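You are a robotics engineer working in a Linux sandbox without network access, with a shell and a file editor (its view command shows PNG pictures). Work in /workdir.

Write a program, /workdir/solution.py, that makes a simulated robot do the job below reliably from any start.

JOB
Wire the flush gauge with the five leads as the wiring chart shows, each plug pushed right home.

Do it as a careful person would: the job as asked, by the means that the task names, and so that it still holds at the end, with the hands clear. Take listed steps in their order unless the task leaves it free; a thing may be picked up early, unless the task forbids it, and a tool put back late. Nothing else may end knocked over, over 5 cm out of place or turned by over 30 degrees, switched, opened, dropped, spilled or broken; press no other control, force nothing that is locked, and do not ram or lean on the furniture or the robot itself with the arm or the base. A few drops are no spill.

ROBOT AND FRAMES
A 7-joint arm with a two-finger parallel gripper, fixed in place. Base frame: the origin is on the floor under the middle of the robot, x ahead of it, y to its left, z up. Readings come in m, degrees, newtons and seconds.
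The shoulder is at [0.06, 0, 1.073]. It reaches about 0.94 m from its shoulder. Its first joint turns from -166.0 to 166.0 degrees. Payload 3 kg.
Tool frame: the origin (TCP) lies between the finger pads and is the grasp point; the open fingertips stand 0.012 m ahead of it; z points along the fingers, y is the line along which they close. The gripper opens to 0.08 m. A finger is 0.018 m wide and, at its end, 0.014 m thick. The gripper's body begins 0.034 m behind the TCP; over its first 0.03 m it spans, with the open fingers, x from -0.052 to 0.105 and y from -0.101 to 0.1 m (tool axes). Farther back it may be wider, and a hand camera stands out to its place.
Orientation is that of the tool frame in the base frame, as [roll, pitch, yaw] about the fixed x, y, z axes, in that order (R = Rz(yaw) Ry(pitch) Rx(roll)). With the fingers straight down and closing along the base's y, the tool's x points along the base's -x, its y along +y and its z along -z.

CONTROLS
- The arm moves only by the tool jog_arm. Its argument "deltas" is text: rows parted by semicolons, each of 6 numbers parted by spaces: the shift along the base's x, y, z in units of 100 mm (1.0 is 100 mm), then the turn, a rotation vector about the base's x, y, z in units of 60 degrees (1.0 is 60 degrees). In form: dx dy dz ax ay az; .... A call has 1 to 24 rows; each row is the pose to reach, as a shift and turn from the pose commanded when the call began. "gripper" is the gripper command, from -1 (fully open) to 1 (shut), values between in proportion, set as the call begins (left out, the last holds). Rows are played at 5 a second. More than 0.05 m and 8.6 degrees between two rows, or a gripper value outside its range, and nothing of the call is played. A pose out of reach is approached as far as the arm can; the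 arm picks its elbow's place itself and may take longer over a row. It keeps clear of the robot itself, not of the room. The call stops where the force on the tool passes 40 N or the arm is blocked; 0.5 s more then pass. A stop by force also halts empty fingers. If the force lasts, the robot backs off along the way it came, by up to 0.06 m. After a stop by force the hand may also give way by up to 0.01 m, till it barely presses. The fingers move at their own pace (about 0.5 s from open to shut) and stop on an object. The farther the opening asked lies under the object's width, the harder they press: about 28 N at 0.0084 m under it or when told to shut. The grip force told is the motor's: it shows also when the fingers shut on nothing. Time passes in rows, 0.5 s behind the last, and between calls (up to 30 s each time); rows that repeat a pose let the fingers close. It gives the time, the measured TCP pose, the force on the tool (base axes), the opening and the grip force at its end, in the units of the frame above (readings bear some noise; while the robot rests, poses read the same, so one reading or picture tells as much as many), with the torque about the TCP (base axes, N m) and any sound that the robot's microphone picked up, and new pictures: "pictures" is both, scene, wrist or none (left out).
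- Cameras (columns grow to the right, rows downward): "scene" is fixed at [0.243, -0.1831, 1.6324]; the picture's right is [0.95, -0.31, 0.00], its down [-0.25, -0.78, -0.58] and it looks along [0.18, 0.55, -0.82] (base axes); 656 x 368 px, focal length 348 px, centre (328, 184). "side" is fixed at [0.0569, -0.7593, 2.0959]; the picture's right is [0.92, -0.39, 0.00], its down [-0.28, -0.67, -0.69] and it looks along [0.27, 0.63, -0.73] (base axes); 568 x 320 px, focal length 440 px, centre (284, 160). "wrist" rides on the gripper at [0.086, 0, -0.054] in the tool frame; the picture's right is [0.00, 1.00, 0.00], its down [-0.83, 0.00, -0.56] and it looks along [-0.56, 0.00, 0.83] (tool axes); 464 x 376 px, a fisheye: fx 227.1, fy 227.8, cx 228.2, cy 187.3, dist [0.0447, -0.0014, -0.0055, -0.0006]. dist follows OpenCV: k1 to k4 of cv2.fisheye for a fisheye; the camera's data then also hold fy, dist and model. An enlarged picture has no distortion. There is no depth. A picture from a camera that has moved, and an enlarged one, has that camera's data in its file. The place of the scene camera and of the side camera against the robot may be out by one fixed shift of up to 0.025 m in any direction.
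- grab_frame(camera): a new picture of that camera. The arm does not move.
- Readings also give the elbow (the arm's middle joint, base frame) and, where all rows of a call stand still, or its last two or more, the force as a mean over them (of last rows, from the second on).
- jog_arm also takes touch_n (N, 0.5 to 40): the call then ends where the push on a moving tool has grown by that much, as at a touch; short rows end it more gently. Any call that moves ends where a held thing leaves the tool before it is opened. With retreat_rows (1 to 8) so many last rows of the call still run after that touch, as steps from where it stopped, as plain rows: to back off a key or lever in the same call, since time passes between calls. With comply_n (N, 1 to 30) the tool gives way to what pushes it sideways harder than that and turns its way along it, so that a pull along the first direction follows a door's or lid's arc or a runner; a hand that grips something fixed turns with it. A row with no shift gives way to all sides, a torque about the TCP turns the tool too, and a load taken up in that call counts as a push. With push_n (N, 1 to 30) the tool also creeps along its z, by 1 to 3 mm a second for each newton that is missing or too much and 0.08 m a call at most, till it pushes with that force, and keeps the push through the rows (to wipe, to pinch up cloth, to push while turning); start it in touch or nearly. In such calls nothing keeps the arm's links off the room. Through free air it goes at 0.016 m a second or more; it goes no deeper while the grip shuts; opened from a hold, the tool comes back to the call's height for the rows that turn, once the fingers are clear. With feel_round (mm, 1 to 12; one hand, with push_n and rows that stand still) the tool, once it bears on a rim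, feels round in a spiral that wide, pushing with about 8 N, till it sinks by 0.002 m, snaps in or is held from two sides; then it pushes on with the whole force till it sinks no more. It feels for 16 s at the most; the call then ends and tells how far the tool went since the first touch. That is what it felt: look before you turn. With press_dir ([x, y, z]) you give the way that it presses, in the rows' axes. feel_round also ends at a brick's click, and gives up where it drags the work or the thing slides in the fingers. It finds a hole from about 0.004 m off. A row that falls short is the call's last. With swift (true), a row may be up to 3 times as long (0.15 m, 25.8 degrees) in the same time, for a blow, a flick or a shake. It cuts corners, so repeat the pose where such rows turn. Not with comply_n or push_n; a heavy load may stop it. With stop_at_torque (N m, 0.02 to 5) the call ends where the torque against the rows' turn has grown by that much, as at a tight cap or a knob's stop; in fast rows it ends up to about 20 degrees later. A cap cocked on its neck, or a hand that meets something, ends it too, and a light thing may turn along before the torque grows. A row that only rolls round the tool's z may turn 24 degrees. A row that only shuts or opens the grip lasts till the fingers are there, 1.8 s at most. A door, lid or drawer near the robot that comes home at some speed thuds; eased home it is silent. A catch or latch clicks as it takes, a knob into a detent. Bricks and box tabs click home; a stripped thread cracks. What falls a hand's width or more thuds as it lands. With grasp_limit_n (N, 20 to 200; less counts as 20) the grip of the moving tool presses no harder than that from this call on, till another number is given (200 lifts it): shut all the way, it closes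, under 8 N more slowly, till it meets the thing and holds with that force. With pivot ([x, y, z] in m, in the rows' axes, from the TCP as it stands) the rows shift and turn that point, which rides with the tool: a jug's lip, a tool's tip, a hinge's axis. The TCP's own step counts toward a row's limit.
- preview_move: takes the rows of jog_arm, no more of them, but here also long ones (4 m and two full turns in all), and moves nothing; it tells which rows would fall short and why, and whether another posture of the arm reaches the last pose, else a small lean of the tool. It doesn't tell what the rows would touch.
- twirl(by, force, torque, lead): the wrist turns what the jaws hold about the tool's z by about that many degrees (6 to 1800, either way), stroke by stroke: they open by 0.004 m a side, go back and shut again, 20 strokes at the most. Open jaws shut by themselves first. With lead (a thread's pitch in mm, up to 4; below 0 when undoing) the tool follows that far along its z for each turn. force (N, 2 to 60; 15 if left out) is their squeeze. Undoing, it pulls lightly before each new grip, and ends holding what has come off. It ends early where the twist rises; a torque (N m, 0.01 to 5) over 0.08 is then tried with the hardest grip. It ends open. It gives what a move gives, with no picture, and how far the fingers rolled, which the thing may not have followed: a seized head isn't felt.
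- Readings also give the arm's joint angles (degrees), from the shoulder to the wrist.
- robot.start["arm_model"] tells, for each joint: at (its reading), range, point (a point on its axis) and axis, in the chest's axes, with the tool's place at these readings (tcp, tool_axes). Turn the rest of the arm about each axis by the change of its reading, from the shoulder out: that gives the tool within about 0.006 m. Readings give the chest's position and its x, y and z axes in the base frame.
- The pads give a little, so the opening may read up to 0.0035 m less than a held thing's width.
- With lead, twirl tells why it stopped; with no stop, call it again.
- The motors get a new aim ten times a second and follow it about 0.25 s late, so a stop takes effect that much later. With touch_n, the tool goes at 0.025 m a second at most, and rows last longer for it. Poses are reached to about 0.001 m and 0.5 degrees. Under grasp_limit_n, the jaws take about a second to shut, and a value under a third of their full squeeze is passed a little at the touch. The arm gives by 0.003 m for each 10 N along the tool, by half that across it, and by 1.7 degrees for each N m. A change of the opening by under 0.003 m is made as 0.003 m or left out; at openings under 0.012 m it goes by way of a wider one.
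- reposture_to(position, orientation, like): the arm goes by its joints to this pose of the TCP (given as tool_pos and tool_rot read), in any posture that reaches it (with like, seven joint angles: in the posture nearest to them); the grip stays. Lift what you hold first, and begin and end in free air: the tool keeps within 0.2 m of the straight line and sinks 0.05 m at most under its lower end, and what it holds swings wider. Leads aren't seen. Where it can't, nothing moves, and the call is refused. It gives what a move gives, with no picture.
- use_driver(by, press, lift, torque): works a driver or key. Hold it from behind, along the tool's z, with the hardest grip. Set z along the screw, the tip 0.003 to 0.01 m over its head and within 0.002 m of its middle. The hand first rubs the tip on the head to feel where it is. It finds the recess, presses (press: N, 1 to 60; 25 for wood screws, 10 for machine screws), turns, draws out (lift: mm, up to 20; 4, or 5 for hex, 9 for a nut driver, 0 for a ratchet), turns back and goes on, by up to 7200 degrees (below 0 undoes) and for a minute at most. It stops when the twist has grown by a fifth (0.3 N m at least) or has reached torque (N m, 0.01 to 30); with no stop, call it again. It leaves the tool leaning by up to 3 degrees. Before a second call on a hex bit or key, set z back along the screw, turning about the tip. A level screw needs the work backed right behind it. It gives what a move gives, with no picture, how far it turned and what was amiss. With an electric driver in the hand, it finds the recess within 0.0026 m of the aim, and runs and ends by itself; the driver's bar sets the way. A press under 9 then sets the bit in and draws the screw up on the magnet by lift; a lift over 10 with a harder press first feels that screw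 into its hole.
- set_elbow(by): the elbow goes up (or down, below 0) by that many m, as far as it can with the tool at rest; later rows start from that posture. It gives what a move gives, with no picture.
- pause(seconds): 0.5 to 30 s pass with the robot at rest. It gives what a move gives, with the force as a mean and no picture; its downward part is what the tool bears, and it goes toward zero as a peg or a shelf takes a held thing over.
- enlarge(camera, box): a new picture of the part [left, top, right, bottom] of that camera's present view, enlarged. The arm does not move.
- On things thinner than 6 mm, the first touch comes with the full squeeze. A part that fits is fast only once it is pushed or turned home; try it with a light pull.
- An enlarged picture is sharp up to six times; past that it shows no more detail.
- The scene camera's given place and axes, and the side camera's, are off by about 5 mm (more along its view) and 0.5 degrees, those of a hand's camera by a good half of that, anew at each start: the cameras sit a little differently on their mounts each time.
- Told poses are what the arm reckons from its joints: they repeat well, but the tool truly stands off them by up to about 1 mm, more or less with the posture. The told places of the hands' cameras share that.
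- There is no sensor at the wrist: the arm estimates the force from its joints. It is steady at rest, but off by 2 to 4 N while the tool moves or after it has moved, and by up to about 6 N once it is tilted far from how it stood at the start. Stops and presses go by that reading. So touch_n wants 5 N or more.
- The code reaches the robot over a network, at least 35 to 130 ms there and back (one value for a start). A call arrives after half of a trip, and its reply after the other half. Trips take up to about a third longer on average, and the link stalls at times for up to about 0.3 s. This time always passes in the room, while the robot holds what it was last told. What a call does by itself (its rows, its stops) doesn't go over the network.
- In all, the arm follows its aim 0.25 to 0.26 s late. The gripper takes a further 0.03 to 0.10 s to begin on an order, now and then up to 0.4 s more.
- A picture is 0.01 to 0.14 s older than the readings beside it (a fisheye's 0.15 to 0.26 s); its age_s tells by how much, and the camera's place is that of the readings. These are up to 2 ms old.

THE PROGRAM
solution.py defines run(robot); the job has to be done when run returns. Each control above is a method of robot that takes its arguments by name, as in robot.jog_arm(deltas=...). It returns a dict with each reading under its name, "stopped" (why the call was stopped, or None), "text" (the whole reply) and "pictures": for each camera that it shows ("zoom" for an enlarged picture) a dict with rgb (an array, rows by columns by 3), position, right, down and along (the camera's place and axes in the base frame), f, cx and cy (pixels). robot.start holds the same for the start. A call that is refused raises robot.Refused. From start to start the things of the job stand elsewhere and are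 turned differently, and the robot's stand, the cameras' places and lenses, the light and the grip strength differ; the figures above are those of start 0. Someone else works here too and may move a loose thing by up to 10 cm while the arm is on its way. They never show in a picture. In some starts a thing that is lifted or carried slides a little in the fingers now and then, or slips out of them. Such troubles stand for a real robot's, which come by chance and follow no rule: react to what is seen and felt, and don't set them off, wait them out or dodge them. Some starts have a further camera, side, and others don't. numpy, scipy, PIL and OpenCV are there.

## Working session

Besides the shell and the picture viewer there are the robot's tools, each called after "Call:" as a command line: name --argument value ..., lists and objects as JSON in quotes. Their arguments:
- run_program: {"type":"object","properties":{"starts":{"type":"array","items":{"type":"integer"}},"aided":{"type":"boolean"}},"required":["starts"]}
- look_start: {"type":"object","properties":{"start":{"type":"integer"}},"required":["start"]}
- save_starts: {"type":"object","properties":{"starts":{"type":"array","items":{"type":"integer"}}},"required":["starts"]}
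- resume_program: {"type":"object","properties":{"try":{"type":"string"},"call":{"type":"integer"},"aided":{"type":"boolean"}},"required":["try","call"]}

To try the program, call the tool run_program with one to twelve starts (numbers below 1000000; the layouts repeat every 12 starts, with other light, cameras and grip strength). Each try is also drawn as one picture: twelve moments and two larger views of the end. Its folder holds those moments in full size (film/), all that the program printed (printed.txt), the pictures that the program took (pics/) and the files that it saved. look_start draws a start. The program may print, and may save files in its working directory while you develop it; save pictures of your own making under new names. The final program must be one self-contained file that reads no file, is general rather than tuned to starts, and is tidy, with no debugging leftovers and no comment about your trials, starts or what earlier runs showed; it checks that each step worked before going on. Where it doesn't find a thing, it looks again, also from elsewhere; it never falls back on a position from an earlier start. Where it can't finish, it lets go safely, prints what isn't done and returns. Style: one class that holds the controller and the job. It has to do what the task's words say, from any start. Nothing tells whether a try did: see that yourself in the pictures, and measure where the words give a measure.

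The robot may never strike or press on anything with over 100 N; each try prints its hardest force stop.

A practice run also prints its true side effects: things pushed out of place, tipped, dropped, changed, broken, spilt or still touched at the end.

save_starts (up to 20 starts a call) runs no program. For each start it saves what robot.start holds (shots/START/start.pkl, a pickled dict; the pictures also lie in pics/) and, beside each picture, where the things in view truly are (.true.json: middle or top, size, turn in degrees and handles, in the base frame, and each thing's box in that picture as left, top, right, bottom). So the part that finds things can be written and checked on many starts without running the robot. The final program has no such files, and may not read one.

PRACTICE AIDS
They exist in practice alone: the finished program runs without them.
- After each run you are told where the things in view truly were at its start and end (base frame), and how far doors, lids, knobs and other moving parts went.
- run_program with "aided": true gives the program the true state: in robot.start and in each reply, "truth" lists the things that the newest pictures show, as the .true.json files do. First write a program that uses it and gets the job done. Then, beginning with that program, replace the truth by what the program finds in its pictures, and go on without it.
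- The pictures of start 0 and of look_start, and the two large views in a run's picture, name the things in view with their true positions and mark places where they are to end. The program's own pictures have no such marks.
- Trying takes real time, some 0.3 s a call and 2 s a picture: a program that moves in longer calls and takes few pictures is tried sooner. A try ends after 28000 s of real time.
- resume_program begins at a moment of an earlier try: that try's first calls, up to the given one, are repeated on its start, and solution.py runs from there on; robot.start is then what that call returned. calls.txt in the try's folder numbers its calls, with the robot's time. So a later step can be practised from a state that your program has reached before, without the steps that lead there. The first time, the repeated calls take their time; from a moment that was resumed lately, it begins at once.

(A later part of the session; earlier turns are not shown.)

Call:
run_program --starts '[312,313,314,315,316,317,318,319,320,321,322,323]' --aided false

```text
start 312: the program ran to its end; ended at 1224 s after 581 calls; force stops 1, the hardest at 40 N; side effects: none; picture: runs/045_start312/film.png
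truly, at the start (base frame, m): red lead middle [0.256, 0.347, 0.743]; red plug middle [0.266, 0.643, 0.747], turned -2.0 degrees; red plug middle [0.246, 0.052, 0.747], turned 178.0 degrees; yellow lead middle [0.323, 0.425, 0.743]; yellow plug middle [0.321, 0.721, 0.747], turned 0.0 degrees; yellow plug middle [0.328, 0.13, 0.747], turned -180.0 degrees; green lead middle [0.492, 0.25, 0.743]; green plug middle [0.536, 0.539, 0.747], turned -9.0 degrees; green plug middle [0.451, -0.038, 0.747], turned -179.0 degrees; blue lead middle [0.459, 0.245, 0.743]; blue plug middle [0.448, 0.537, 0.747], turned -3.0 degrees; blue plug middle [0.512, -0.043, 0.747], turned -176.0 degrees; black lead middle [0.489, 0.352, 0.743]; black plug middle [0.53, 0.645, 0.746], turned -7.0 degrees; black plug middle [0.423, 0.065, 0.746], turned 162.0 degrees
truly, at the end (base frame, m): red lead middle [0.434, 0.541, 0.76]; red plug middle [0.537, 0.71, 0.785], turned -90.0 degrees; red plug middle [0.537, 0.44, 0.785], turned -90.0 degrees; yellow lead middle [0.392, 0.546, 0.752]; yellow plug middle [0.537, 0.6, 0.785], turned -90.0 degrees; yellow plug middle [0.537, 0.49, 0.785], turned -90.0 degrees; green lead middle [0.395, 0.236, 0.756]; green plug middle [0.537, 0.34, 0.785], turned -90.0 degrees; green plug middle [0.537, 0.18, 0.785], turned -90.0 degrees; blue lead middle [0.4, 0.238, 0.755]; blue plug middle [0.537, 0.39, 0.785], turned -90.0 degrees; blue plug middle [0.537, 0.09, 0.785], turned -90.0 degrees; black lead middle [0.404, 0.151, 0.755]; black plug middle [0.536, -0.01, 0.785], turned -90.0 degrees; black plug middle [0.536, 0.29, 0.785], turned -90.0 degrees

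start 313: the program ran to its end; ended at 995 s after 456 calls; force stops 0; side effects: none; picture: runs/045_start313/film.png
truly, at the start (base frame, m): red lead middle [0.32, 0.344, 0.743]; red plug middle [0.355, 0.637, 0.747], turned -5.0 degrees; red plug middle [0.304, 0.05, 0.747], turned 174.0 degrees; yellow lead middle [0.344, 0.413, 0.743]; yellow plug middle [0.304, 0.705, 0.747], turned 7.0 degrees; yellow plug middle [0.387, 0.121, 0.747], turned -172.0 degrees; green lead middle [0.426, 0.363, 0.743]; green plug middle [0.41, 0.659, 0.747], turned 3.0 degrees; green plug middle [0.444, 0.068, 0.747], turned -177.0 degrees; blue lead middle [0.497, 0.193, 0.743]; blue plug middle [0.468, 0.488, 0.747], turned 6.0 degrees; blue plug middle [0.526, -0.101, 0.747], turned -174.0 degrees; black lead middle [0.556, 0.346, 0.743]; black plug middle [0.578, 0.641, 0.746], turned -4.0 degrees; black plug middle [0.534, 0.051, 0.746], turned 176.0 degrees
truly, at the end (base frame, m): red lead middle [0.5, 0.497, 0.754]; red plug middle [0.587, 0.66, 0.785], turned -90.0 degrees; red plug middle [0.587, 0.39, 0.785], turned -90.0 degrees; yellow lead middle [0.438, 0.487, 0.755]; yellow plug middle [0.587, 0.55, 0.785], turned -90.0 degrees; yellow plug middle [0.587, 0.44, 0.785], turned -90.0 degrees; green lead middle [0.438, 0.211, 0.757]; green plug middle [0.587, 0.29, 0.785], turned -90.0 degrees; green plug middle [0.587, 0.13, 0.785], turned -90.0 degrees; blue lead middle [0.451, 0.197, 0.756]; blue plug middle [0.587, 0.34, 0.785], turned -90.0 degrees; blue plug middle [0.587, 0.04, 0.785], turned -90.0 degrees; black lead middle [0.452, 0.105, 0.755]; black plug middle [0.586, 0.24, 0.785], turned -90.0 degrees; black plug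 middle [0.586, -0.06, 0.785], turned -90.0 degrees

start 314: the program ran to its end; ended at 1101 s after 514 calls; force stops 0; side effects: none; picture: runs/045_start314/film.png
truly, at the start (base frame, m): red lead middle [0.318, 0.478, 0.743]; red plug middle [0.319, 0.773, 0.747], turned 0.0 degrees; red plug middle [0.317, 0.182, 0.747], turned 180.0 degrees; yellow lead middle [0.358, 0.279, 0.743]; yellow plug middle [0.358, 0.575, 0.747], turned 0.0 degrees; yellow plug middle [0.36, -0.017, 0.747], turned 180.0 degrees; green lead middle [0.467, 0.259, 0.743]; green plug middle [0.425, 0.552, 0.747], turned 8.0 degrees; green plug middle [0.511, -0.033, 0.747], turned -172.0 degrees; blue lead middle [0.558, 0.356, 0.743]; blue plug middle [0.574, 0.651, 0.747], turned -3.0 degrees; blue plug middle [0.543, 0.06, 0.748], turned 177.0 degrees; black lead middle [0.541, 0.183, 0.743]; black plug middle [0.499, 0.476, 0.746], turned 8.0 degrees; black plug middle [0.581, -0.109, 0.746], turned -172.0 degrees
truly, at the end (base frame, m): red lead middle [0.447, 0.531, 0.755]; red plug middle [0.586, 0.66, 0.785], turned -90.0 degrees; red plug middle [0.587, 0.39, 0.785], turned -90.0 degrees; yellow lead middle [0.436, 0.495, 0.758]; yellow plug middle [0.587, 0.55, 0.785], turned -90.0 degrees; yellow plug middle [0.587, 0.44, 0.785], turned -97.0 degrees; green lead middle [0.44, 0.201, 0.756]; green plug middle [0.587, 0.29, 0.785], turned -90.0 degrees; green plug middle [0.587, 0.13, 0.785], turned -90.0 degrees; blue lead middle [0.449, 0.188, 0.758]; blue plug middle [0.587, 0.34, 0.785], turned -90.0 degrees; blue plug middle [0.587, 0.04, 0.785], turned -90.0 degrees; black lead middle [0.449, 0.093, 0.756]; black plug middle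 [0.586, 0.24, 0.785], turned -91.0 degrees; black plug middle [0.586, -0.06, 0.785], turned -90.0 degrees

start 315: the program ran to its end; ended at 1307 s after 647 calls; force stops 0; side effects: none; picture: runs/045_start315/film.png
truly, at the start (base frame, m): red lead middle [0.361, 0.194, 0.743]; red plug middle [0.358, 0.49, 0.747], turned 1.0 degrees; red plug middle [0.364, -0.101, 0.747], turned -179.0 degrees; yellow lead middle [0.456, 0.277, 0.743]; yellow plug middle [0.424, 0.568, 0.747], turned 6.0 degrees; yellow plug middle [0.491, -0.008, 0.747], turned -156.0 degrees; green lead middle [0.477, 0.122, 0.743]; green plug middle [0.466, 0.414, 0.748], turned -2.0 degrees; green plug middle [0.488, -0.172, 0.747], turned -175.0 degrees; blue lead middle [0.558, 0.206, 0.743]; blue plug middle [0.578, 0.501, 0.747], turned -4.0 degrees; blue plug middle [0.538, -0.089, 0.747], turned 176.0 degrees; black lead middle [0.589, 0.082, 0.743]; black plug middle [0.592, 0.378, 0.746], turned -1.0 degrees; black plug middle [0.584, -0.213, 0.746], turned 179.0 degrees
truly, at the end (base frame, m): red lead middle [0.496, 0.438, 0.758]; red plug middle [0.636, 0.56, 0.785], turned -90.0 degrees; red plug middle [0.637, 0.29, 0.785], turned -90.0 degrees; yellow lead middle [0.489, 0.419, 0.758]; yellow plug middle [0.636, 0.45, 0.785], turned 89.0 degrees; yellow plug middle [0.637, 0.34, 0.785], turned 90.0 degrees; green lead middle [0.485, 0.11, 0.757]; green plug middle [0.637, 0.03, 0.785], turned -90.0 degrees; green plug middle [0.637, 0.19, 0.785], turned -90.0 degrees; blue lead middle [0.502, 0.096, 0.755]; blue plug middle [0.637, -0.06, 0.785], turned -90.0 degrees; blue plug middle [0.636, 0.24, 0.785], turned -90.0 degrees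; black lead middle [0.499, 0.001, 0.757]; black plug middle [0.636, 0.14, 0.785], turned -90.0 degrees; black plug middle [0.636, -0.159, 0.785], turned -91.0 degrees
Trying again: the black plug cannot be taken as it lies
Trying again: something is in the way of the fingers

start 316: the program ran to its end; ended at 1007 s after 459 calls; force stops 0; side effects: none; picture: runs/045_start316/film.png
truly, at the start (base frame, m): red lead middle [0.338, 0.403, 0.743]; red plug middle [0.291, 0.695, 0.747], turned 10.0 degrees; red plug middle [0.384, 0.111, 0.747], turned -174.0 degrees; yellow lead middle [0.444, 0.424, 0.743]; yellow plug middle [0.398, 0.716, 0.747], turned 10.0 degrees; yellow plug middle [0.5, 0.133, 0.747], turned -173.0 degrees; green lead middle [0.356, 0.143, 0.743]; green plug middle [0.385, 0.438, 0.747], turned -4.0 degrees; green plug middle [0.337, -0.152, 0.747], turned 175.0 degrees; blue lead middle [0.4, 0.285, 0.743]; blue plug middle [0.403, 0.58, 0.747], turned -1.0 degrees; blue plug middle [0.396, -0.011, 0.747], turned 179.0 degrees; black lead middle [0.483, 0.354, 0.743]; black plug middle [0.514, 0.645, 0.746], turned -3.0 degrees; black plug middle [0.443, 0.063, 0.746], turned 173.0 degrees
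truly, at the end (base frame, m): red lead middle [0.395, 0.479, 0.757]; red plug middle [0.536, 0.61, 0.785], turned -90.0 degrees; red plug middle [0.536, 0.34, 0.785], turned -90.0 degrees; yellow lead middle [0.413, 0.406, 0.755]; yellow plug middle [0.537, 0.5, 0.785], turned -90.0 degrees; yellow plug middle [0.536, 0.39, 0.785], turned -90.0 degrees; green lead middle [0.401, 0.172, 0.757]; green plug middle [0.537, 0.24, 0.785], turned -90.0 degrees; green plug middle [0.537, 0.08, 0.785], turned -91.0 degrees; blue lead middle [0.399, 0.13, 0.758]; blue plug middle [0.537, 0.29, 0.785], turned -90.0 degrees; blue plug middle [0.537, -0.01, 0.785], turned -90.0 degrees; black lead middle [0.406, 0.031, 0.755]; black plug middle [0.536, -0.11, 0.785], turned -90.0 degrees; black plug middle [0.536, 0.19, 0.785], turned -90.0 degrees

start 317: the program ran to its end; ended at 1107 s after 504 calls; force stops 0; side effects: none; picture: runs/045_start317/film.png
truly, at the start (base frame, m): red lead middle [0.349, 0.278, 0.743]; red plug middle [0.337, 0.573, 0.747], turned 2.0 degrees; red plug middle [0.36, -0.018, 0.747], turned -178.0 degrees; yellow lead middle [0.395, 0.496, 0.743]; yellow plug middle [0.397, 0.791, 0.747], turned 0.0 degrees; yellow plug middle [0.395, 0.2, 0.747], turned 180.0 degrees; green lead middle [0.487, 0.195, 0.743]; green plug middle [0.563, 0.469, 0.747], turned -33.0 degrees; green plug middle [0.441, -0.095, 0.747], turned 168.0 degrees; blue lead middle [0.527, 0.294, 0.743]; blue plug middle [0.51, 0.583, 0.747], turned -12.0 degrees; blue plug middle [0.555, 0.001, 0.747], turned -175.0 degrees; black lead middle [0.48, 0.375, 0.743]; black plug middle [0.469, 0.67, 0.746], turned 2.0 degrees; black plug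 middle [0.49, 0.08, 0.747], turned -178.0 degrees
truly, at the end (base frame, m): red lead middle [0.446, 0.539, 0.757]; red plug middle [0.585, 0.66, 0.785], turned -91.0 degrees; red plug middle [0.587, 0.39, 0.785], turned -90.0 degrees; yellow lead middle [0.439, 0.495, 0.755]; yellow plug middle [0.586, 0.55, 0.785], turned -91.0 degrees; yellow plug middle [0.586, 0.44, 0.785], turned -90.0 degrees; green lead middle [0.44, 0.222, 0.757]; green plug middle [0.587, 0.13, 0.785], turned -90.0 degrees; green plug middle [0.587, 0.29, 0.785], turned -90.0 degrees; blue lead middle [0.452, 0.175, 0.756]; blue plug middle [0.586, 0.34, 0.785], turned -89.0 degrees; blue plug middle [0.587, 0.04, 0.784], turned -90.0 degrees; black lead middle [0.45, 0.093, 0.755]; black plug middle [0.586, 0.24, 0.785], turned -90.0 degrees; black plug middle [0.587, -0.06, 0.785], turned -90.0 degrees

start 318: the program ran to its end; ended at 1076 s after 487 calls; force stops 0; side effects: none; picture: runs/045_start318/film.png
truly, at the start (base frame, m): red lead middle [0.359, 0.367, 0.743]; red plug middle [0.414, 0.657, 0.747], turned -11.0 degrees; red plug middle [0.305, 0.076, 0.747], turned 169.0 degrees; yellow lead middle [0.356, 0.226, 0.743]; yellow plug middle [0.315, 0.512, 0.747], turned 31.0 degrees; yellow plug middle [0.338, -0.068, 0.747], turned 175.0 degrees; green lead middle [0.408, 0.193, 0.743]; green plug middle [0.425, 0.488, 0.747], turned -3.0 degrees; green plug middle [0.392, -0.102, 0.747], turned 177.0 degrees; blue lead middle [0.573, 0.27, 0.743]; blue plug middle [0.573, 0.566, 0.747], turned 0.0 degrees; blue plug middle [0.573, -0.025, 0.747], turned 180.0 degrees; black lead middle [0.533, 0.163, 0.743]; black plug middle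 [0.505, 0.455, 0.746], turned 12.0 degrees; black plug middle [0.518, -0.131, 0.746], turned 176.0 degrees
truly, at the end (base frame, m): red lead middle [0.446, 0.438, 0.757]; red plug middle [0.587, 0.56, 0.784], turned -90.0 degrees; red plug middle [0.587, 0.29, 0.785], turned -90.0 degrees; yellow lead middle [0.445, 0.423, 0.755]; yellow plug middle [0.587, 0.45, 0.785], turned -90.0 degrees; yellow plug middle [0.587, 0.34, 0.785], turned -90.0 degrees; green lead middle [0.442, 0.084, 0.758]; green plug middle [0.587, 0.19, 0.785], turned -90.0 degrees; green plug middle [0.587, 0.03, 0.786], turned -90.0 degrees; blue lead middle [0.449, 0.091, 0.756]; blue plug middle [0.587, -0.06, 0.785], turned -90.0 degrees; blue plug middle [0.587, 0.24, 0.785], turned -90.0 degrees; black lead middle [0.449, -0.011, 0.756]; black plug middle [0.586, 0.14, 0.785], turned -90.0 degrees; black plug middle [0.586, -0.16, 0.785], turned -90.0 degrees

start 319: the program ran to its end; ended at 991 s after 460 calls; force stops 0; side effects: none; picture: runs/045_start319/film.png
truly, at the start (base frame, m): red lead middle [0.26, 0.288, 0.743]; red plug middle [0.253, 0.583, 0.747], turned 1.0 degrees; red plug middle [0.267, -0.008, 0.747], turned -179.0 degrees; yellow lead middle [0.399, 0.308, 0.743]; yellow plug middle [0.357, 0.601, 0.747], turned 8.0 degrees; yellow plug middle [0.443, 0.015, 0.747], turned -172.0 degrees; green lead middle [0.341, 0.219, 0.743]; green plug middle [0.385, 0.511, 0.748], turned -9.0 degrees; green plug middle [0.302, -0.075, 0.747], turned 173.0 degrees; blue lead middle [0.46, 0.111, 0.743]; blue plug middle [0.439, 0.406, 0.747], turned 4.0 degrees; blue plug middle [0.483, -0.184, 0.747], turned -176.0 degrees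; black lead middle [0.499, 0.209, 0.743]; black plug middle [0.474, 0.504, 0.746], turned 5.0 degrees; black plug middle [0.523, -0.085, 0.746], turned -175.0 degrees
truly, at the end (base frame, m): red lead middle [0.396, 0.439, 0.757]; red plug middle [0.537, 0.56, 0.784], turned -90.0 degrees; red plug middle [0.537, 0.29, 0.785], turned -90.0 degrees; yellow lead middle [0.394, 0.425, 0.753]; yellow plug middle [0.537, 0.45, 0.784], turned -90.0 degrees; yellow plug middle [0.536, 0.34, 0.784], turned -89.0 degrees; green lead middle [0.387, 0.113, 0.757]; green plug middle [0.537, 0.19, 0.785], turned -90.0 degrees; green plug middle [0.537, 0.03, 0.785], turned -90.0 degrees; blue lead middle [0.401, 0.101, 0.756]; blue plug middle [0.537, 0.24, 0.785], turned -90.0 degrees; blue plug middle [0.537, -0.06, 0.785], turned -90.0 degrees; black lead middle [0.399, -0.006, 0.755]; black plug middle [0.536, 0.14, 0.785], turned -91.0 degrees; black plug middle [0.536, -0.16, 0.785], turned -90.0 degrees

start 320: the program ran to its end; ended at 1531 s after 678 calls; force stops 0; side effects: none; picture: runs/045_start320/film.png
truly, at the start (base frame, m): red lead middle [0.297, 0.484, 0.743]; red plug middle [0.34, 0.773, 0.747], turned -15.0 degrees; red plug middle [0.259, 0.193, 0.747], turned 169.0 degrees; yellow lead middle [0.312, 0.394, 0.744]; yellow plug middle [0.292, 0.687, 0.747], turned 0.0 degrees; yellow plug middle [0.315, 0.102, 0.747], turned -180.0 degrees; green lead middle [0.376, 0.378, 0.743]; green plug middle [0.386, 0.673, 0.747], turned -2.0 degrees; green plug middle [0.367, 0.082, 0.747], turned 178.0 degrees; blue lead middle [0.428, 0.23, 0.743]; blue plug middle [0.412, 0.525, 0.747], turned 3.0 degrees; blue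 plug middle [0.445, -0.065, 0.747], turned -177.0 degrees; black lead middle [0.526, 0.263, 0.743]; black plug middle [0.538, 0.558, 0.746], turned -3.0 degrees; black plug middle [0.511, -0.032, 0.746], turned 177.0 degrees
truly, at the end (base frame, m): red lead middle [0.398, 0.537, 0.754]; red plug middle [0.537, 0.39, 0.785], turned -90.0 degrees; red plug middle [0.536, 0.66, 0.785], turned -90.0 degrees; yellow lead middle [0.392, 0.47, 0.757]; yellow plug middle [0.537, 0.44, 0.785], turned -90.0 degrees; yellow plug middle [0.536, 0.55, 0.784], turned -92.0 degrees; green lead middle [0.393, 0.184, 0.756]; green plug middle [0.536, 0.29, 0.784], turned -90.0 degrees; green plug middle [0.537, 0.13, 0.785], turned -90.0 degrees; blue lead middle [0.406, 0.172, 0.756]; blue plug middle [0.537, 0.04, 0.785], turned -90.0 degrees; blue plug middle [0.537, 0.34, 0.785], turned -90.0 degrees; black lead middle [0.402, 0.101, 0.754]; black plug middle [0.536, -0.06, 0.785], turned -91.0 degrees; black plug middle [0.536, 0.24, 0.785], turned -90.0 degrees
Trying again: the black plug did not go home
Trying again: the black plug is no longer where it was
Trying again: what was held did not get to its place
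Trying again: the fingers do not hold what they should

start 321: the program ran to its end; ended at 1082 s after 508 calls; force stops 0; side effects: none; picture: runs/045_start321/film.png
truly, at the start (base frame, m): red lead middle [0.282, 0.198, 0.743]; red plug middle [0.29, 0.494, 0.747], turned -2.0 degrees; red plug middle [0.273, -0.098, 0.747], turned 178.0 degrees; yellow lead middle [0.36, 0.349, 0.743]; yellow plug middle [0.39, 0.643, 0.747], turned -6.0 degrees; yellow plug middle [0.333, 0.054, 0.747], turned 174.0 degrees; green lead middle [0.458, 0.275, 0.743]; green plug middle [0.407, 0.566, 0.747], turned 11.0 degrees; green plug middle [0.523, -0.012, 0.747], turned -166.0 degrees; blue lead middle [0.397, 0.182, 0.743]; blue plug middle [0.394, 0.478, 0.747], turned 0.0 degrees; blue plug middle [0.4, -0.114, 0.747], turned -180.0 degrees; black lead middle [0.494, 0.093, 0.742]; black plug middle [0.488, 0.387, 0.746], turned 1.0 degrees; black plug middle [0.497, -0.201, 0.746], turned -179.0 degrees
truly, at the end (base frame, m): red lead middle [0.396, 0.417, 0.756]; red plug middle [0.537, 0.56, 0.785], turned -90.0 degrees; red plug middle [0.537, 0.29, 0.785], turned -90.0 degrees; yellow lead middle [0.391, 0.383, 0.755]; yellow plug middle [0.537, 0.45, 0.785], turned -90.0 degrees; yellow plug middle [0.536, 0.34, 0.785], turned -89.0 degrees; green lead middle [0.388, 0.127, 0.757]; green plug middle [0.537, 0.19, 0.785], turned 90.0 degrees; green plug middle [0.537, 0.03, 0.785], turned 90.0 degrees; blue lead middle [0.398, 0.091, 0.758]; blue plug middle [0.537, 0.24, 0.785], turned -90.0 degrees; blue plug middle [0.537, -0.06, 0.785], turned -89.0 degrees; black lead middle [0.402, -0.004, 0.756]; black plug middle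 [0.537, -0.16, 0.785], turned -90.0 degrees; black plug middle [0.536, 0.14, 0.785], turned -90.0 degrees

start 322: the program ran to its end; ended at 1127 s after 527 calls; force stops 0; side effects: none; picture: runs/045_start322/film.png
truly, at the start (base frame, m): red lead middle [0.252, 0.394, 0.743]; red plug middle [0.258, 0.69, 0.747], turned -1.0 degrees; red plug middle [0.246, 0.099, 0.747], turned 179.0 degrees; yellow lead middle [0.452, 0.502, 0.748]; yellow plug middle [0.371, 0.781, 0.747], turned -177.0 degrees; yellow plug middle [0.525, 0.225, 0.747], turned -2.0 degrees; green lead middle [0.448, 0.197, 0.743]; green plug middle [0.48, 0.484, 0.747], turned -23.0 degrees; green plug middle [0.439, -0.098, 0.747], turned 175.0 degrees; blue lead middle [0.47, 0.34, 0.743]; blue plug middle [0.524, 0.629, 0.747], turned -6.0 degrees; blue plug middle [0.43, 0.049, 0.747], turned 178.0 degrees; black lead middle [0.532, 0.409, 0.743]; black plug middle [0.537, 0.704, 0.746], turned 1.0 degrees; black plug middle [0.525, 0.113, 0.746], turned 179.0 degrees
truly, at the end (base frame, m): red lead middle [0.396, 0.538, 0.757]; red plug middle [0.536, 0.66, 0.785], turned -90.0 degrees; red plug middle [0.537, 0.39, 0.785], turned -90.0 degrees; yellow lead middle [0.389, 0.503, 0.755]; yellow plug middle [0.536, 0.55, 0.785], turned -90.0 degrees; yellow plug middle [0.536, 0.44, 0.785], turned -90.0 degrees; green lead middle [0.41, 0.165, 0.776]; green plug middle [0.537, 0.29, 0.785], turned 83.0 degrees; green plug middle [0.537, 0.13, 0.785], turned 90.0 degrees; blue lead middle [0.396, 0.196, 0.761]; blue plug middle [0.535, 0.34, 0.785], turned -89.0 degrees; blue plug middle [0.536, 0.041, 0.785], turned -92.0 degrees; black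 lead middle [0.401, 0.093, 0.755]; black plug middle [0.537, -0.06, 0.785], turned -90.0 degrees; black plug middle [0.536, 0.24, 0.785], turned -90.0 degrees

start 323: the program ran to its end; ended at 1000 s after 458 calls; force stops 0; side effects: none; picture: runs/045_start323/film.png
truly, at the start (base frame, m): red lead middle [0.419, 0.375, 0.743]; red plug middle [0.467, 0.665, 0.747], turned -6.0 degrees; red plug middle [0.376, 0.084, 0.747], turned 178.0 degrees; yellow lead middle [0.453, 0.46, 0.744]; yellow plug middle [0.429, 0.745, 0.747], turned -7.0 degrees; yellow plug middle [0.423, 0.179, 0.747], turned 159.0 degrees; green lead middle [0.481, 0.328, 0.743]; green plug middle [0.512, 0.622, 0.747], turned -5.0 degrees; green plug middle [0.451, 0.034, 0.747], turned 174.0 degrees; blue lead middle [0.556, 0.262, 0.744]; blue plug middle [0.463, 0.539, 0.751], turned 29.0 degrees; blue plug middle [0.622, -0.025, 0.747], turned -171.0 degrees; black lead middle [0.572, 0.154, 0.743]; black plug middle [0.618, 0.444, 0.746], turned -7.0 degrees; black plug middle [0.53, -0.136, 0.746], turned 171.0 degrees
truly, at the end (base frame, m): red lead middle [0.497, 0.49, 0.757]; red plug middle [0.636, 0.61, 0.785], turned -90.0 degrees; red plug middle [0.637, 0.34, 0.785], turned -90.0 degrees; yellow lead middle [0.491, 0.46, 0.756]; yellow plug middle [0.637, 0.5, 0.785], turned -90.0 degrees; yellow plug middle [0.637, 0.39, 0.785], turned -90.0 degrees; green lead middle [0.491, 0.135, 0.757]; green plug middle [0.637, 0.24, 0.785], turned -90.0 degrees; green plug middle [0.637, 0.08, 0.785], turned -90.0 degrees; blue lead middle [0.499, 0.144, 0.756]; blue plug middle [0.636, 0.29, 0.785], turned -89.0 degrees; blue plug middle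 [0.637, -0.01, 0.785], turned -90.0 degrees; black lead middle [0.502, 0.047, 0.755]; black plug middle [0.637, -0.11, 0.785], turned -90.0 degrees; black plug middle [0.636, 0.19, 0.785], turned -90.0 degrees
```

```bash
cd /workdir; F(){ grep -v "^PLUGGED" runs/045_start$1/log.txt | grep -v " choice $\|side_view h\| push 0.00[6-9]\|sight\|drag_goal\|STATE\|survey\|read_chart" | sed 's/stopped in row [0-9]*: the force on the tool changed by as much as was asked.*along as the tool got/TOUCH/; s/stopped in row 5: it sank and bears.*measured one/SANK/' | cut -c1-210; }; echo 322; F 322 | tail -32; echo 317; F 317 | grep -n "0.32 r" -A12 | head -24; F 317 | tail -5; echo 312; F 312 | grep -B6 -A3 "40 N"
```

```text
322
#322-325 t714 cpu0.0 insert True at (-27.7,99.6,52.4) F[-0.4, 0.8, 0.2] w0.0136
#328-341 t738 cpu1.8 scan gre(-207,-96,50) gre(-36,-232,-115) red(-296,352,90) red(-309,-245,-95) plugged 6
#341 t738 CHOICE connect green <G(-215,-105,17) h50 l0 o23 ->-0.05 r0>
#352-356 t763 cpu0.0 take None at (-215.0,-105.5,17.3) F[0.4, 1.4, 2.7] w0.0133
   ! #357 (-159.7,-105.2,249.6) h51 l14 F[1.5, 1.5, -3.7] w0.0133 TOUCH  
#356-366 t824 cpu0.2 draw_out landing (-130,-500,7)
   ! #368 (-38.1,-49.7,55.4) h-0 l-1 F[-2.5, 1.9, -0.4] w0.0133 TOUCH  
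   ! #369 (-28.2,-50.3,53.9) h-0 l-3 F[-2.2, 0.3, 0.6] w0.0133 SANK snap 
#368-370 t838 cpu0.0 insert True at (-28.2,-50.3,53.9) F[-2.2, 0.3, 0.6] w0.0133
#373-393 t864 cpu3.8 scan gre(-132,-463,-120) red(-296,352,90) red(-309,-245,-95) plugged 7
#393 t864 CHOICE connect green <G(-131,-460,16) h-120 l14 o23 ->-0.21 r0>
#404-410 t898 cpu0.0 take None at (-131.8,-459.8,18.2) F[-1.5, 2.1, 0.0] w0.0136
   ! #414 (-20.0,-210.5,51.5) h0 l25 F[-17.5, 2.7, -2.0] w0.0136  snap 
#413-416 t914 cpu0.0 insert True at (-20.0,-210.5,51.5) F[-4.7, 3.0, -4.2] w0.0136
#419-432 t939 cpu2.1 scan red(-296,352,90) red(-309,-245,-95) plugged 8
#432 t939 CHOICE connect red <G(-296,349,16) h90 l14 o23 ->0.32 r12>
#443-449 t965 cpu0.0 take None at (-296.8,348.7,17.6) F[0.4, 0.8, -1.1] w0.0136
#449-456 t1019 cpu0.2 draw_out landing (-220,-0,7)
   ! #458 (-26.8,318.4,52.5) h-0 l13 F[-1.3, 1.2, -1.5] w0.0136 TOUCH  
   ! #459 (-23.3,318.3,52.7) h-1 l13 F[-4.9, -0.6, 0.0] w0.0136 TOUCH  
#459-460 t1032 cpu0.0 push 0.0035
   ! #461 (-17.4,317.5,54.8) h0 l8 F[-19.8, -7.1, 0.2] w0.0136  snap 
#461-463 t1038 cpu0.0 push 0.0055
#458-463 t1038 cpu0.0 insert True at (-17.5,317.5,54.7) F[-6.0, -0.7, -3.7] w0.0136
#466-479 t1058 cpu2.4 scan red(-220,5,-80) plugged 9
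#479 t1058 CHOICE connect red <G(-221,8,16) h-80 l14 o23 ->0.05 r0>
   ! REFUSED reposture_to it found no way there; nothing moved
#492-496 t1086 cpu0.0 take None at (-220.1,6.1,15.5) F[0.1, 1.2, 1.3] w0.0136
   ! #499 (-19.0,49.6,53.4) h0 l13 F[-21.0, -3.1, 2.9] w0.0136  snap 
#498-501 t1101 cpu0.0 insert True at (-19.1,49.6,53.3) F[-7.5, -0.9, -0.1] w0.0136
#504-527 t1126 cpu5.4 scan  plugged 10
#1-527 t1126 cpu60.7 work None
317
59:#417 t930 CHOICE connect red <G(-267,228,16) h90 l21 o23 ->0.32 r12>
60-#428-432 t955 cpu0.0 take None at (-266.8,227.8,16.4) F[-0.3, -1.5, 2.7] w0.0137
61-#432-439 t1008 cpu0.2 draw_out landing (-220,-20,7)
62-   ! #441 (-31.7,317.6,53.8) h0 l21 F[-0.5, -1.9, 0.5] w0.0137 TOUCH  
63-   ! #442 (-24.0,317.8,53.9) h-0 l21 F[4.3, 0.0, 0.4] w0.0137 TOUCH snap 
64-#441-443 t1020 cpu0.0 insert True at (-24.0,317.8,53.9) F[4.3, 0.0, 0.4] w0.0137
65-#446-459 t1041 cpu1.4 scan red(-222,-39,-90) plugged 9
66-#459 t1041 CHOICE connect red <G(-222,-36,15) h-90 l7 o23 ->0.05 r0>
67-#470-474 t1066 cpu0.0 take None at (-221.5,-37.3,15.5) F[-1.1, -1.7, 1.3] w0.0134
68-   ! #476 (-30.1,49.1,52.2) h-0 l7 F[-3.5, -2.8, -1.8] w0.0134 TOUCH  
69-   ! #477 (-20.4,48.7,52.5) h0 l6 F[-3.9, -0.5, 0.7] w0.0134 SANK snap 
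70-#476-478 t1080 cpu0.0 insert True at (-20.4,48.7,52.5) F[-3.9, -0.5, 0.7] w0.0134
71-#481-504 t1106 cpu3.6 scan  plugged 10
   ! #476 (-30.1,49.1,52.2) h-0 l7 F[-3.5, -2.8, -1.8] w0.0134 TOUCH  
   ! #477 (-20.4,48.7,52.5) h0 l6 F[-3.9, -0.5, 0.7] w0.0134 SANK snap 
#476-478 t1080 cpu0.0 insert True at (-20.4,48.7,52.5) F[-3.9, -0.5, 0.7] w0.0134
#481-504 t1106 cpu3.6 scan  plugged 10
#1-504 t1106 cpu67.7 work None
312
#246-249 t540 cpu0.0 insert True at (-20.1,0.6,52.5) F[-7.2, 2.9, -0.8] w0.0134
#252-265 t561 cpu1.8 scan blu(-140,-444,-90) gre(-145,86,25) gre(-216,-442,-90) red(-288,254,85) red(-309,-339,-95) yel(-232,333,90) yel(-227,-261,-90) plugged 3
#265 t561 CHOICE connect blue <G(-140,-441,15) h-90 l7 o23 ->-0.3 r0>
#276-280 t590 cpu0.0 take None at (-139.9,-438.0,15.2) F[-0.4, 0.8, -0.7] w0.0134
   ! #283 (-29.1,-299.3,52.3) h-0 l8 F[0.5, 1.1, -1.8] w0.0134 TOUCH  
   ! #284 (-26.7,-298.7,53.2) h-1 l6 F[-1.8, -0.6, 0.0] w0.0137 SANK  
   ! #286 (-21.7,-299.2,54.0) h-0 l3 F[4.8, 0.1, -3.1] w0.0137 stopped in row 13: the force on the tool passed its limit at 40 N (the readings are from after the stop); the commanded pose is now the measured on
#286-287 t614 cpu0.0 push 0.0048
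#283-287 t614 cpu0.0 insert True at (-21.7,-299.2,54.0) F[4.8, 0.1, -3.1] w0.0137
#290-303 t633 cpu1.6 scan gre(-216,-442,-90) gre(-145,86,25) red(-288,255,85) red(-309,-339,-95) yel(-232,334,90) yel(-228,-261,-90) plugged 4
```

```bash
cd /workdir; F(){ grep -v "^PLUGGED" runs/045_start$1/log.txt | grep -v " choice $\|side_view h\| push 0.00[6-9]\|drag_goal\|STATE\|survey\|read_chart" | sed 's/stopped in row [0-9]*: the force on the tool changed by as much as was asked.*along as the tool got/TOUCH/; s/stopped in row 5: it sank and bears.*measured one/SANK/' | cut -c1-210; }; echo 320; F 320 | head -70; echo 315; F 315 | head -32
```

```text
320
#29-41 t59 cpu3.2 scan bla(-43,-373,-90) bla(-18,218,90) blu(-143,187,95) blu(-109,-407,-85) gre(-169,334,90) gre(-188,-262,-95) red(-214,435,75) red(-297,-149,-105) yel(-263,348,90) yel(-240,-241,-90) plugged 
#41 t59 CHOICE drag black <G(-24,164,12) h90 l0 o30 ->None r0>
#44-51 t80 cpu0.0 take None at (-23.5,163.9,12.6) F[-1.1, 0.6, -0.5] w0.003
#57-70 t114 cpu2.6 scan bla(-213,224,85) bla(-42,-337,-75) blu(-169,183,110) blu(-110,-406,-85) gre(-176,327,70) gre(-188,-262,-90) red(-213,436,75) red(-297,-149,-105) yel(-263,348,90) yel(-240,-242,-90) plugg
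#70 t114 CHOICE connect black <G(-213,221,16) h85 l14 o28 ->-0.1 r0>
#79-81 t133 cpu1.3 sight <black(-213.7,225.7,6.6) h86.6 p0.0 s0.55> from <black(-213.0,224.0,7.2) h84.9 p0.0 s0.84>
#81-85 t142 cpu0.0 take None at (-213.7,223.1,16.2) F[-0.7, 0.8, 0.1] w0.0184
#85-94 t205 cpu1.2 draw_out landing (-170,-540,7)
   ! #97 (-23.4,-99.5,54.6) h0 l14 F[-2.4, 0.5, -0.7] w0.0184 TOUCH  
#97-98 t217 cpu0.0 push 0.0017
   ! #99 (-23.1,-100.0,57.4) h-0 l9 F[-3.6, -1.1, -1.7] w0.0184 TOUCH  
#99-100 t220 cpu0.0 push 9.991e-05
   ! #101 (-22.3,-99.9,59.0) h-0 l4 F[-5.6, -0.8, 1.2] w0.0184 TOUCH  
#101-102 t224 cpu0.0 push 9.469e-08
   ! #103 (-24.0,-100.0,52.7) h-0 l19 F[-1.2, -0.5, -0.7] w0.0184 TOUCH  
#103-104 t228 cpu0.0 push 0.0004
   ! #105 (-24.2,-100.2,51.0) h-0 l24 F[-2.7, -0.2, 1.3] w0.0184 TOUCH  
#105-106 t232 cpu0.0 push -3.788e-07
   ! #107 (-23.3,-99.7,54.6) h0 l14 F[-5.1, -0.5, -0.7] w0.0184 TOUCH  
#107-108 t236 cpu0.0 push -2.841e-07
#96-108 t236 cpu0.1 insert False at (-23.3,-99.7,54.6) F[-5.1, -0.5, -0.7] w0.0184
#108-109 t240 cpu0.0 pull_out None
#85-109 plug_in TROUBLE the black plug did not go home | at (-50.4,-99.9,54.6) w0.0184
#109-115 t254 cpu0.1 lay None at (-140.5,-80.2,65.9) F[-1.2, -1.5, -0.5] w0.0432
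#109-115 t254 cpu0.1 put_away None
#115-128 t273 cpu2.2 scan bla(-140,-74,-5) blu(-168,182,105) blu(-110,-409,-85) gre(-204,-264,-75) gre(-177,322,80) red(-214,434,75) red(-297,-147,-105) yel(-239,-241,-90) yel(-262,349,90) plugged 0
#128 t273 CHOICE connect black <G(-147,-73,16) h-5 l14 o28 ->-0.1 r0>
#137-139 t294 cpu1.6 sight <black(-137.2,-73.7,6.6) h-10.1 p0.0 s0.44> from <black(-140.0,-74.0,7.2) h-5.1 p0.0 s0.87>
#128-139 aim TROUBLE the black plug is no longer where it was | at (-147.8,-73.5,66.0) w0.0273
#139-141 t299 cpu0.0 put_away None
#141-154 t318 cpu2.7 scan bla(-172,-549,-90) bla(-140,-74,-5) blu(-168,182,105) blu(-110,-409,-85) gre(-204,-264,-75) gre(-177,322,80) red(-214,435,75) red(-298,-151,-105) yel(-239,-241,-90) yel(-262,349,90) pl
#154 t318 CHOICE connect black <G(-172,-546,16) h-90 l14 o28 ->-0.1 r0>
#163-165 t346 cpu1.8 sight <black(-171.4,-550.4,6.8) h-91.5 p-0.7 s0.76> from <black(-172.0,-549.0,7.2) h-90.1 p0.0 s0.93>
#165-169 t355 cpu0.0 take None at (-171.4,-546.9,16.0) F[-0.2, -1.2, 0.9] w0.0181
#169-178 t417 cpu1.2 draw_out landing (-130,-550,7)
   ! #180 (-28.1,-99.7,53.0) h0 l14 F[-1.4, -0.5, -1.8] w0.0181 TOUCH  
   ! #181 (-22.6,-100.3,52.9) h0 l14 F[2.3, -0.6, -2.6] w0.0181 TOUCH  
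#181-182 t430 cpu0.0 push 0.005501
   ! #183 (-19.5,-100.0,55.1) h-0 l10 F[-2.8, -1.4, -0.4] w0.0181 TOUCH snap 
#183-184 t434 cpu0.0 push 0.0028
#180-184 t434 cpu0.0 insert True at (-19.5,-100.0,55.1) F[-2.8, -1.4, -0.4] w0.0181
#187-200 t458 cpu2.2 scan bla(-138,-525,-125) blu(-168,183,105) blu(-111,-406,-85) gre(-177,321,80) gre(-215,-269,-80) red(-214,434,75) red(-297,-148,-105) yel(-262,349,90) yel(-239,-244,-90) plugged 1
#200 t458 CHOICE connect black <G(-131,-515,17) h-125 l28 o28 ->-0.4 r0>
#209-211 t482 cpu1.1 sight <black(-136.4,-524.0,7.9) h-124.6 p-4.5 s0.79> from <black(-138.0,-525.0,7.2) h-125.1 p0.0 s0.90>
#211-215 t490 cpu0.0 take None at (-132.6,-518.1,16.6) F[-0.4, -0.4, 0.3] w0.0184
   ! #216 (-51.7,-400.9,83.7) h-0 l32 F[0.0, -1.2, -0.8] w0.0184   OUT OF REACH
#215-217 carry TROUBLE what was held did not get to its place | at (-51.7,-400.9,83.7) w0.0184
   ! #217 (-54.9,-388.5,84.0) h-0 l32 F[0.8, -1.6, -1.0] w0.0184   OUT OF REACH
#217-218 carry TROUBLE what was held did not get to its place | at (-54.9,-388.5,84.0) w0.0184
   ! #218 (-55.0,-389.7,196.3) h0 l32 F[0.8, -1.5, 0.3] w0.0184   OUT OF REACH
   ! REFUSED reposture_to it found no way there; nothing moved
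   ! REFUSED reposture_to it found no way there; nothing moved
#221-227 t517 cpu0.1 lay None at (-75.6,-150.0,66.2) F[1.2, -0.7, -0.6] w0.0435
#217-227 t517 cpu0.1 put_away None
#227-240 t536 cpu2.2 scan bla(-55,-138,50) blu(-168,182,105) blu(-110,-409,-85) gre(-177,322,80) gre(-214,-268,-80) red(-214,436,75) red(-297,-147,-105) yel(-238,-241,-90) yel(-262,349,90) plugged 1
#240 t536 CHOICE drag black <G(-96,-110,12) h-0 l0 o19 ->None r0>
#243-251 t554 cpu0.0 take None at (-95.8,-110.1,12.9) F[0.2, -0.2, 1.2] w0.0
#240-251 drag TROUBLE the fingers do not hold what they should | at (-95.8,-110.1,12.9) w0.0
#251-253 t557 cpu0.0 put_away None
#253-266 t575 cpu2.0 scan bla(-55,-137,55) blu(-168,182,105) blu(-110,-409,-85) gre(-215,-267,-80) gre(-177,322,80) red(-214,436,75) red(-297,-147,-105) yel(-239,-241,-90) yel(-262,349,90) plugged 1
#266 t575 CHOICE replug black <G(-20,-100,54) h-0 l15 o28 ->-0.1 r0>
#269-273 t588 cpu0.0 take None at (-20.0,-100.8,54.1) F[-0.1, 0.3, 0.4] w0.0181
   ! #273 (-47.5,-100.7,53.6) h-0 l15 F[0.4, 0.8, -1.2] w0.0181  pop 
#273-274 t592 cpu0.0 pull_out None
#274-282 t647 cpu0.9 draw_out landing (-160,-350,7)
   ! #284 (-27.2,-100.1,54.3) h-0 l14 F[-2.6, 0.3, -0.9] w0.0181 TOUCH  
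   ! #285 (-20.1,-100.2,54.4) h-0 l14 F[-15.3, -1.6, 3.2] w0.0181  snap 
#284-287 t661 cpu0.0 insert True at (-20.1,-100.2,54.3) F[-0.9, -0.7, 0.1] w0.0181
#290-303 t683 cpu2.0 scan bla(-161,-332,-95) blu(-168,183,105) blu(-110,-405,-85) gre(-177,321,80) gre(-215,-269,-80) red(-214,434,75) red(-297,-148,-105) yel(-262,349,90) yel(-239,-244,-90) plugged 1
#303 t683 CHOICE connect black <G(-160,-320,17) h-95 l28 o28 ->-0.4 r0>
315
#29-41 t55 cpu2.9 scan bla(-71,-455,-90) bla(-63,140,90) blu(-116,-329,-95) blu(-77,264,85) gre(-167,-412,-85) gre(-189,176,90) red(-297,251,90) red(-290,-341,-90) yel(-231,330,95) yel(-162,-250,-65) plugged 0
#41 t55 CHOICE drag black <G(-68,-257,12) h90 l0 o20 ->None r0>
   ! #46 (-67.5,-257.2,13.3) h90 l0 F[-0.7, 0.7, 0.0] w0.0197 TOUCH  
#44-50 t74 cpu0.0 take None at (-67.5,-257.1,14.2) F[-0.2, 0.9, -1.4] w0.0026
#56-69 t106 cpu2.2 scan bla(-132,-383,-45) bla(-63,136,75) blu(-117,-329,-95) blu(-76,265,85) gre(-168,-413,-85) gre(-189,176,90) red(-297,251,90) red(-290,-341,-90) yel(-230,329,95) yel(-162,-250,-65) plugged 
#69 t106 CHOICE connect black <G(-132,-383,16) h-45 l14 o28 ->-0.1 r0>
#78-80 t126 cpu1.2 sight <black(-133.3,-384.0,7.3) h-45.0 p-2.5 s0.81> from <black(-132.0,-383.0,7.2) h-44.9 p0.0 s0.90>
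#69-80 aim TROUBLE the black plug cannot be taken as it lies | at (-132.5,-383.0,65.8) w0.0274
#80-82 t131 cpu0.0 put_away None
#82-95 t148 cpu2.2 scan bla(-126,-387,-45) bla(-63,135,75) blu(-117,-330,-95) blu(-76,262,85) gre(-189,175,90) gre(-167,-415,-85) red(-297,251,90) red(-290,-343,-90) yel(-163,-247,-65) yel(-230,331,95) plugged 
#95 t148 CHOICE connect blue <G(-117,-327,16) h-95 l14 o23 ->0.0 r0>
#104-106 t168 cpu0.6 sight <blue(-118.4,-330.9,7.3) h-94.4 p0.5 s0.76> from <blue(-117.0,-330.0,7.2) h-94.9 p0.0 s0.92>
#106-110 t176 cpu0.0 take None at (-118.4,-327.6,15.2) F[0.1, 1.2, -1.5] w0.0137
#110-119 t237 cpu0.2 draw_out landing (-220,-420,7)
   ! #122 (-19.0,0.4,52.3) h-0 l13 F[-21.4, -2.5, 4.2] w0.0137  snap 
#121-124 t250 cpu0.0 insert True at (-19.1,0.4,52.2) F[-4.3, 1.2, 0.1] w0.0137
#127-140 t273 cpu3.1 scan bla(-134,-402,-50) bla(-64,89,55) blu(-219,-416,-95) gre(-168,-414,-85) gre(-189,176,90) red(-297,251,90) red(-290,-341,-90) yel(-230,329,95) yel(-164,-250,-70) plugged 1
#140 t273 CHOICE connect blue <G(-219,-413,16) h-95 l14 o23 ->-0.3 r0>
#149-151 t295 cpu0.8 sight <blue(-219.8,-416.1,7.3) h-93.6 p-0.3 s0.72> from <blue(-219.0,-416.0,7.2) h-94.9 p0.0 s0.91>
#151-155 t303 cpu0.0 take None at (-219.2,-413.3,15.5) F[-1.2, -1.2, -1.0] w0.0137
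   ! #159 (-19.4,-299.1,52.9) h0 l14 F[-20.8, 2.5, 1.6] w0.0137  snap 
#158-161 t319 cpu0.0 insert True at (-19.5,-299.1,52.8) F[-8.5, 2.1, -2.5] w0.0137
#164-177 t340 cpu2.5 scan bla(-134,-402,-50) bla(-63,91,55) gre(-168,-414,-85) gre(-189,176,90) red(-297,251,90) red(-290,-341,-90) yel(-230,329,95) yel(-167,-240,-70) plugged 2
#177 t340 CHOICE drag black <G(-224,-284,12) h120 l0 o19 ->None r0>
   ! #182 (-223.6,-284.0,13.0) h120 l0 F[-1.1, 1.2, 1.1] w0.0187 TOUCH  
#180-186 t361 cpu0.0 take None at (-223.7,-284.1,14.3) F[-0.8, 0.9, -0.9] w0.0024
#192-205 t393 cpu2.7 scan bla(-63,91,65) bla(-174,-272,-30) gre(-178,-407,-75) gre(-189,176,90) red(-296,251,90) red(-291,-341,-90) yel(-230,329,95) yel(-166,-245,-65) plugged 2
#205 t393 CHOICE drag black <G(-99,20,14) h45 l18 o24 ->None r0>
   ! #210 (-98.9,19.9,18.9) h45 l18 F[0.0, 1.3, 1.9] w0.0235 TOUCH  
#208-213 take TROUBLE something is in the way of the fingers | at (-99.1,19.5,19.3) w0.0235
#213-215 t413 cpu0.0 put_away None
#215-228 t430 cpu2.0 scan bla(-180,-274,-30) bla(-58,92,65) gre(-190,175,90) gre(-178,-410,-75) red(-297,251,90) red(-291,-343,-90) yel(-166,-249,-65) yel(-230,330,95) plugged 2
```

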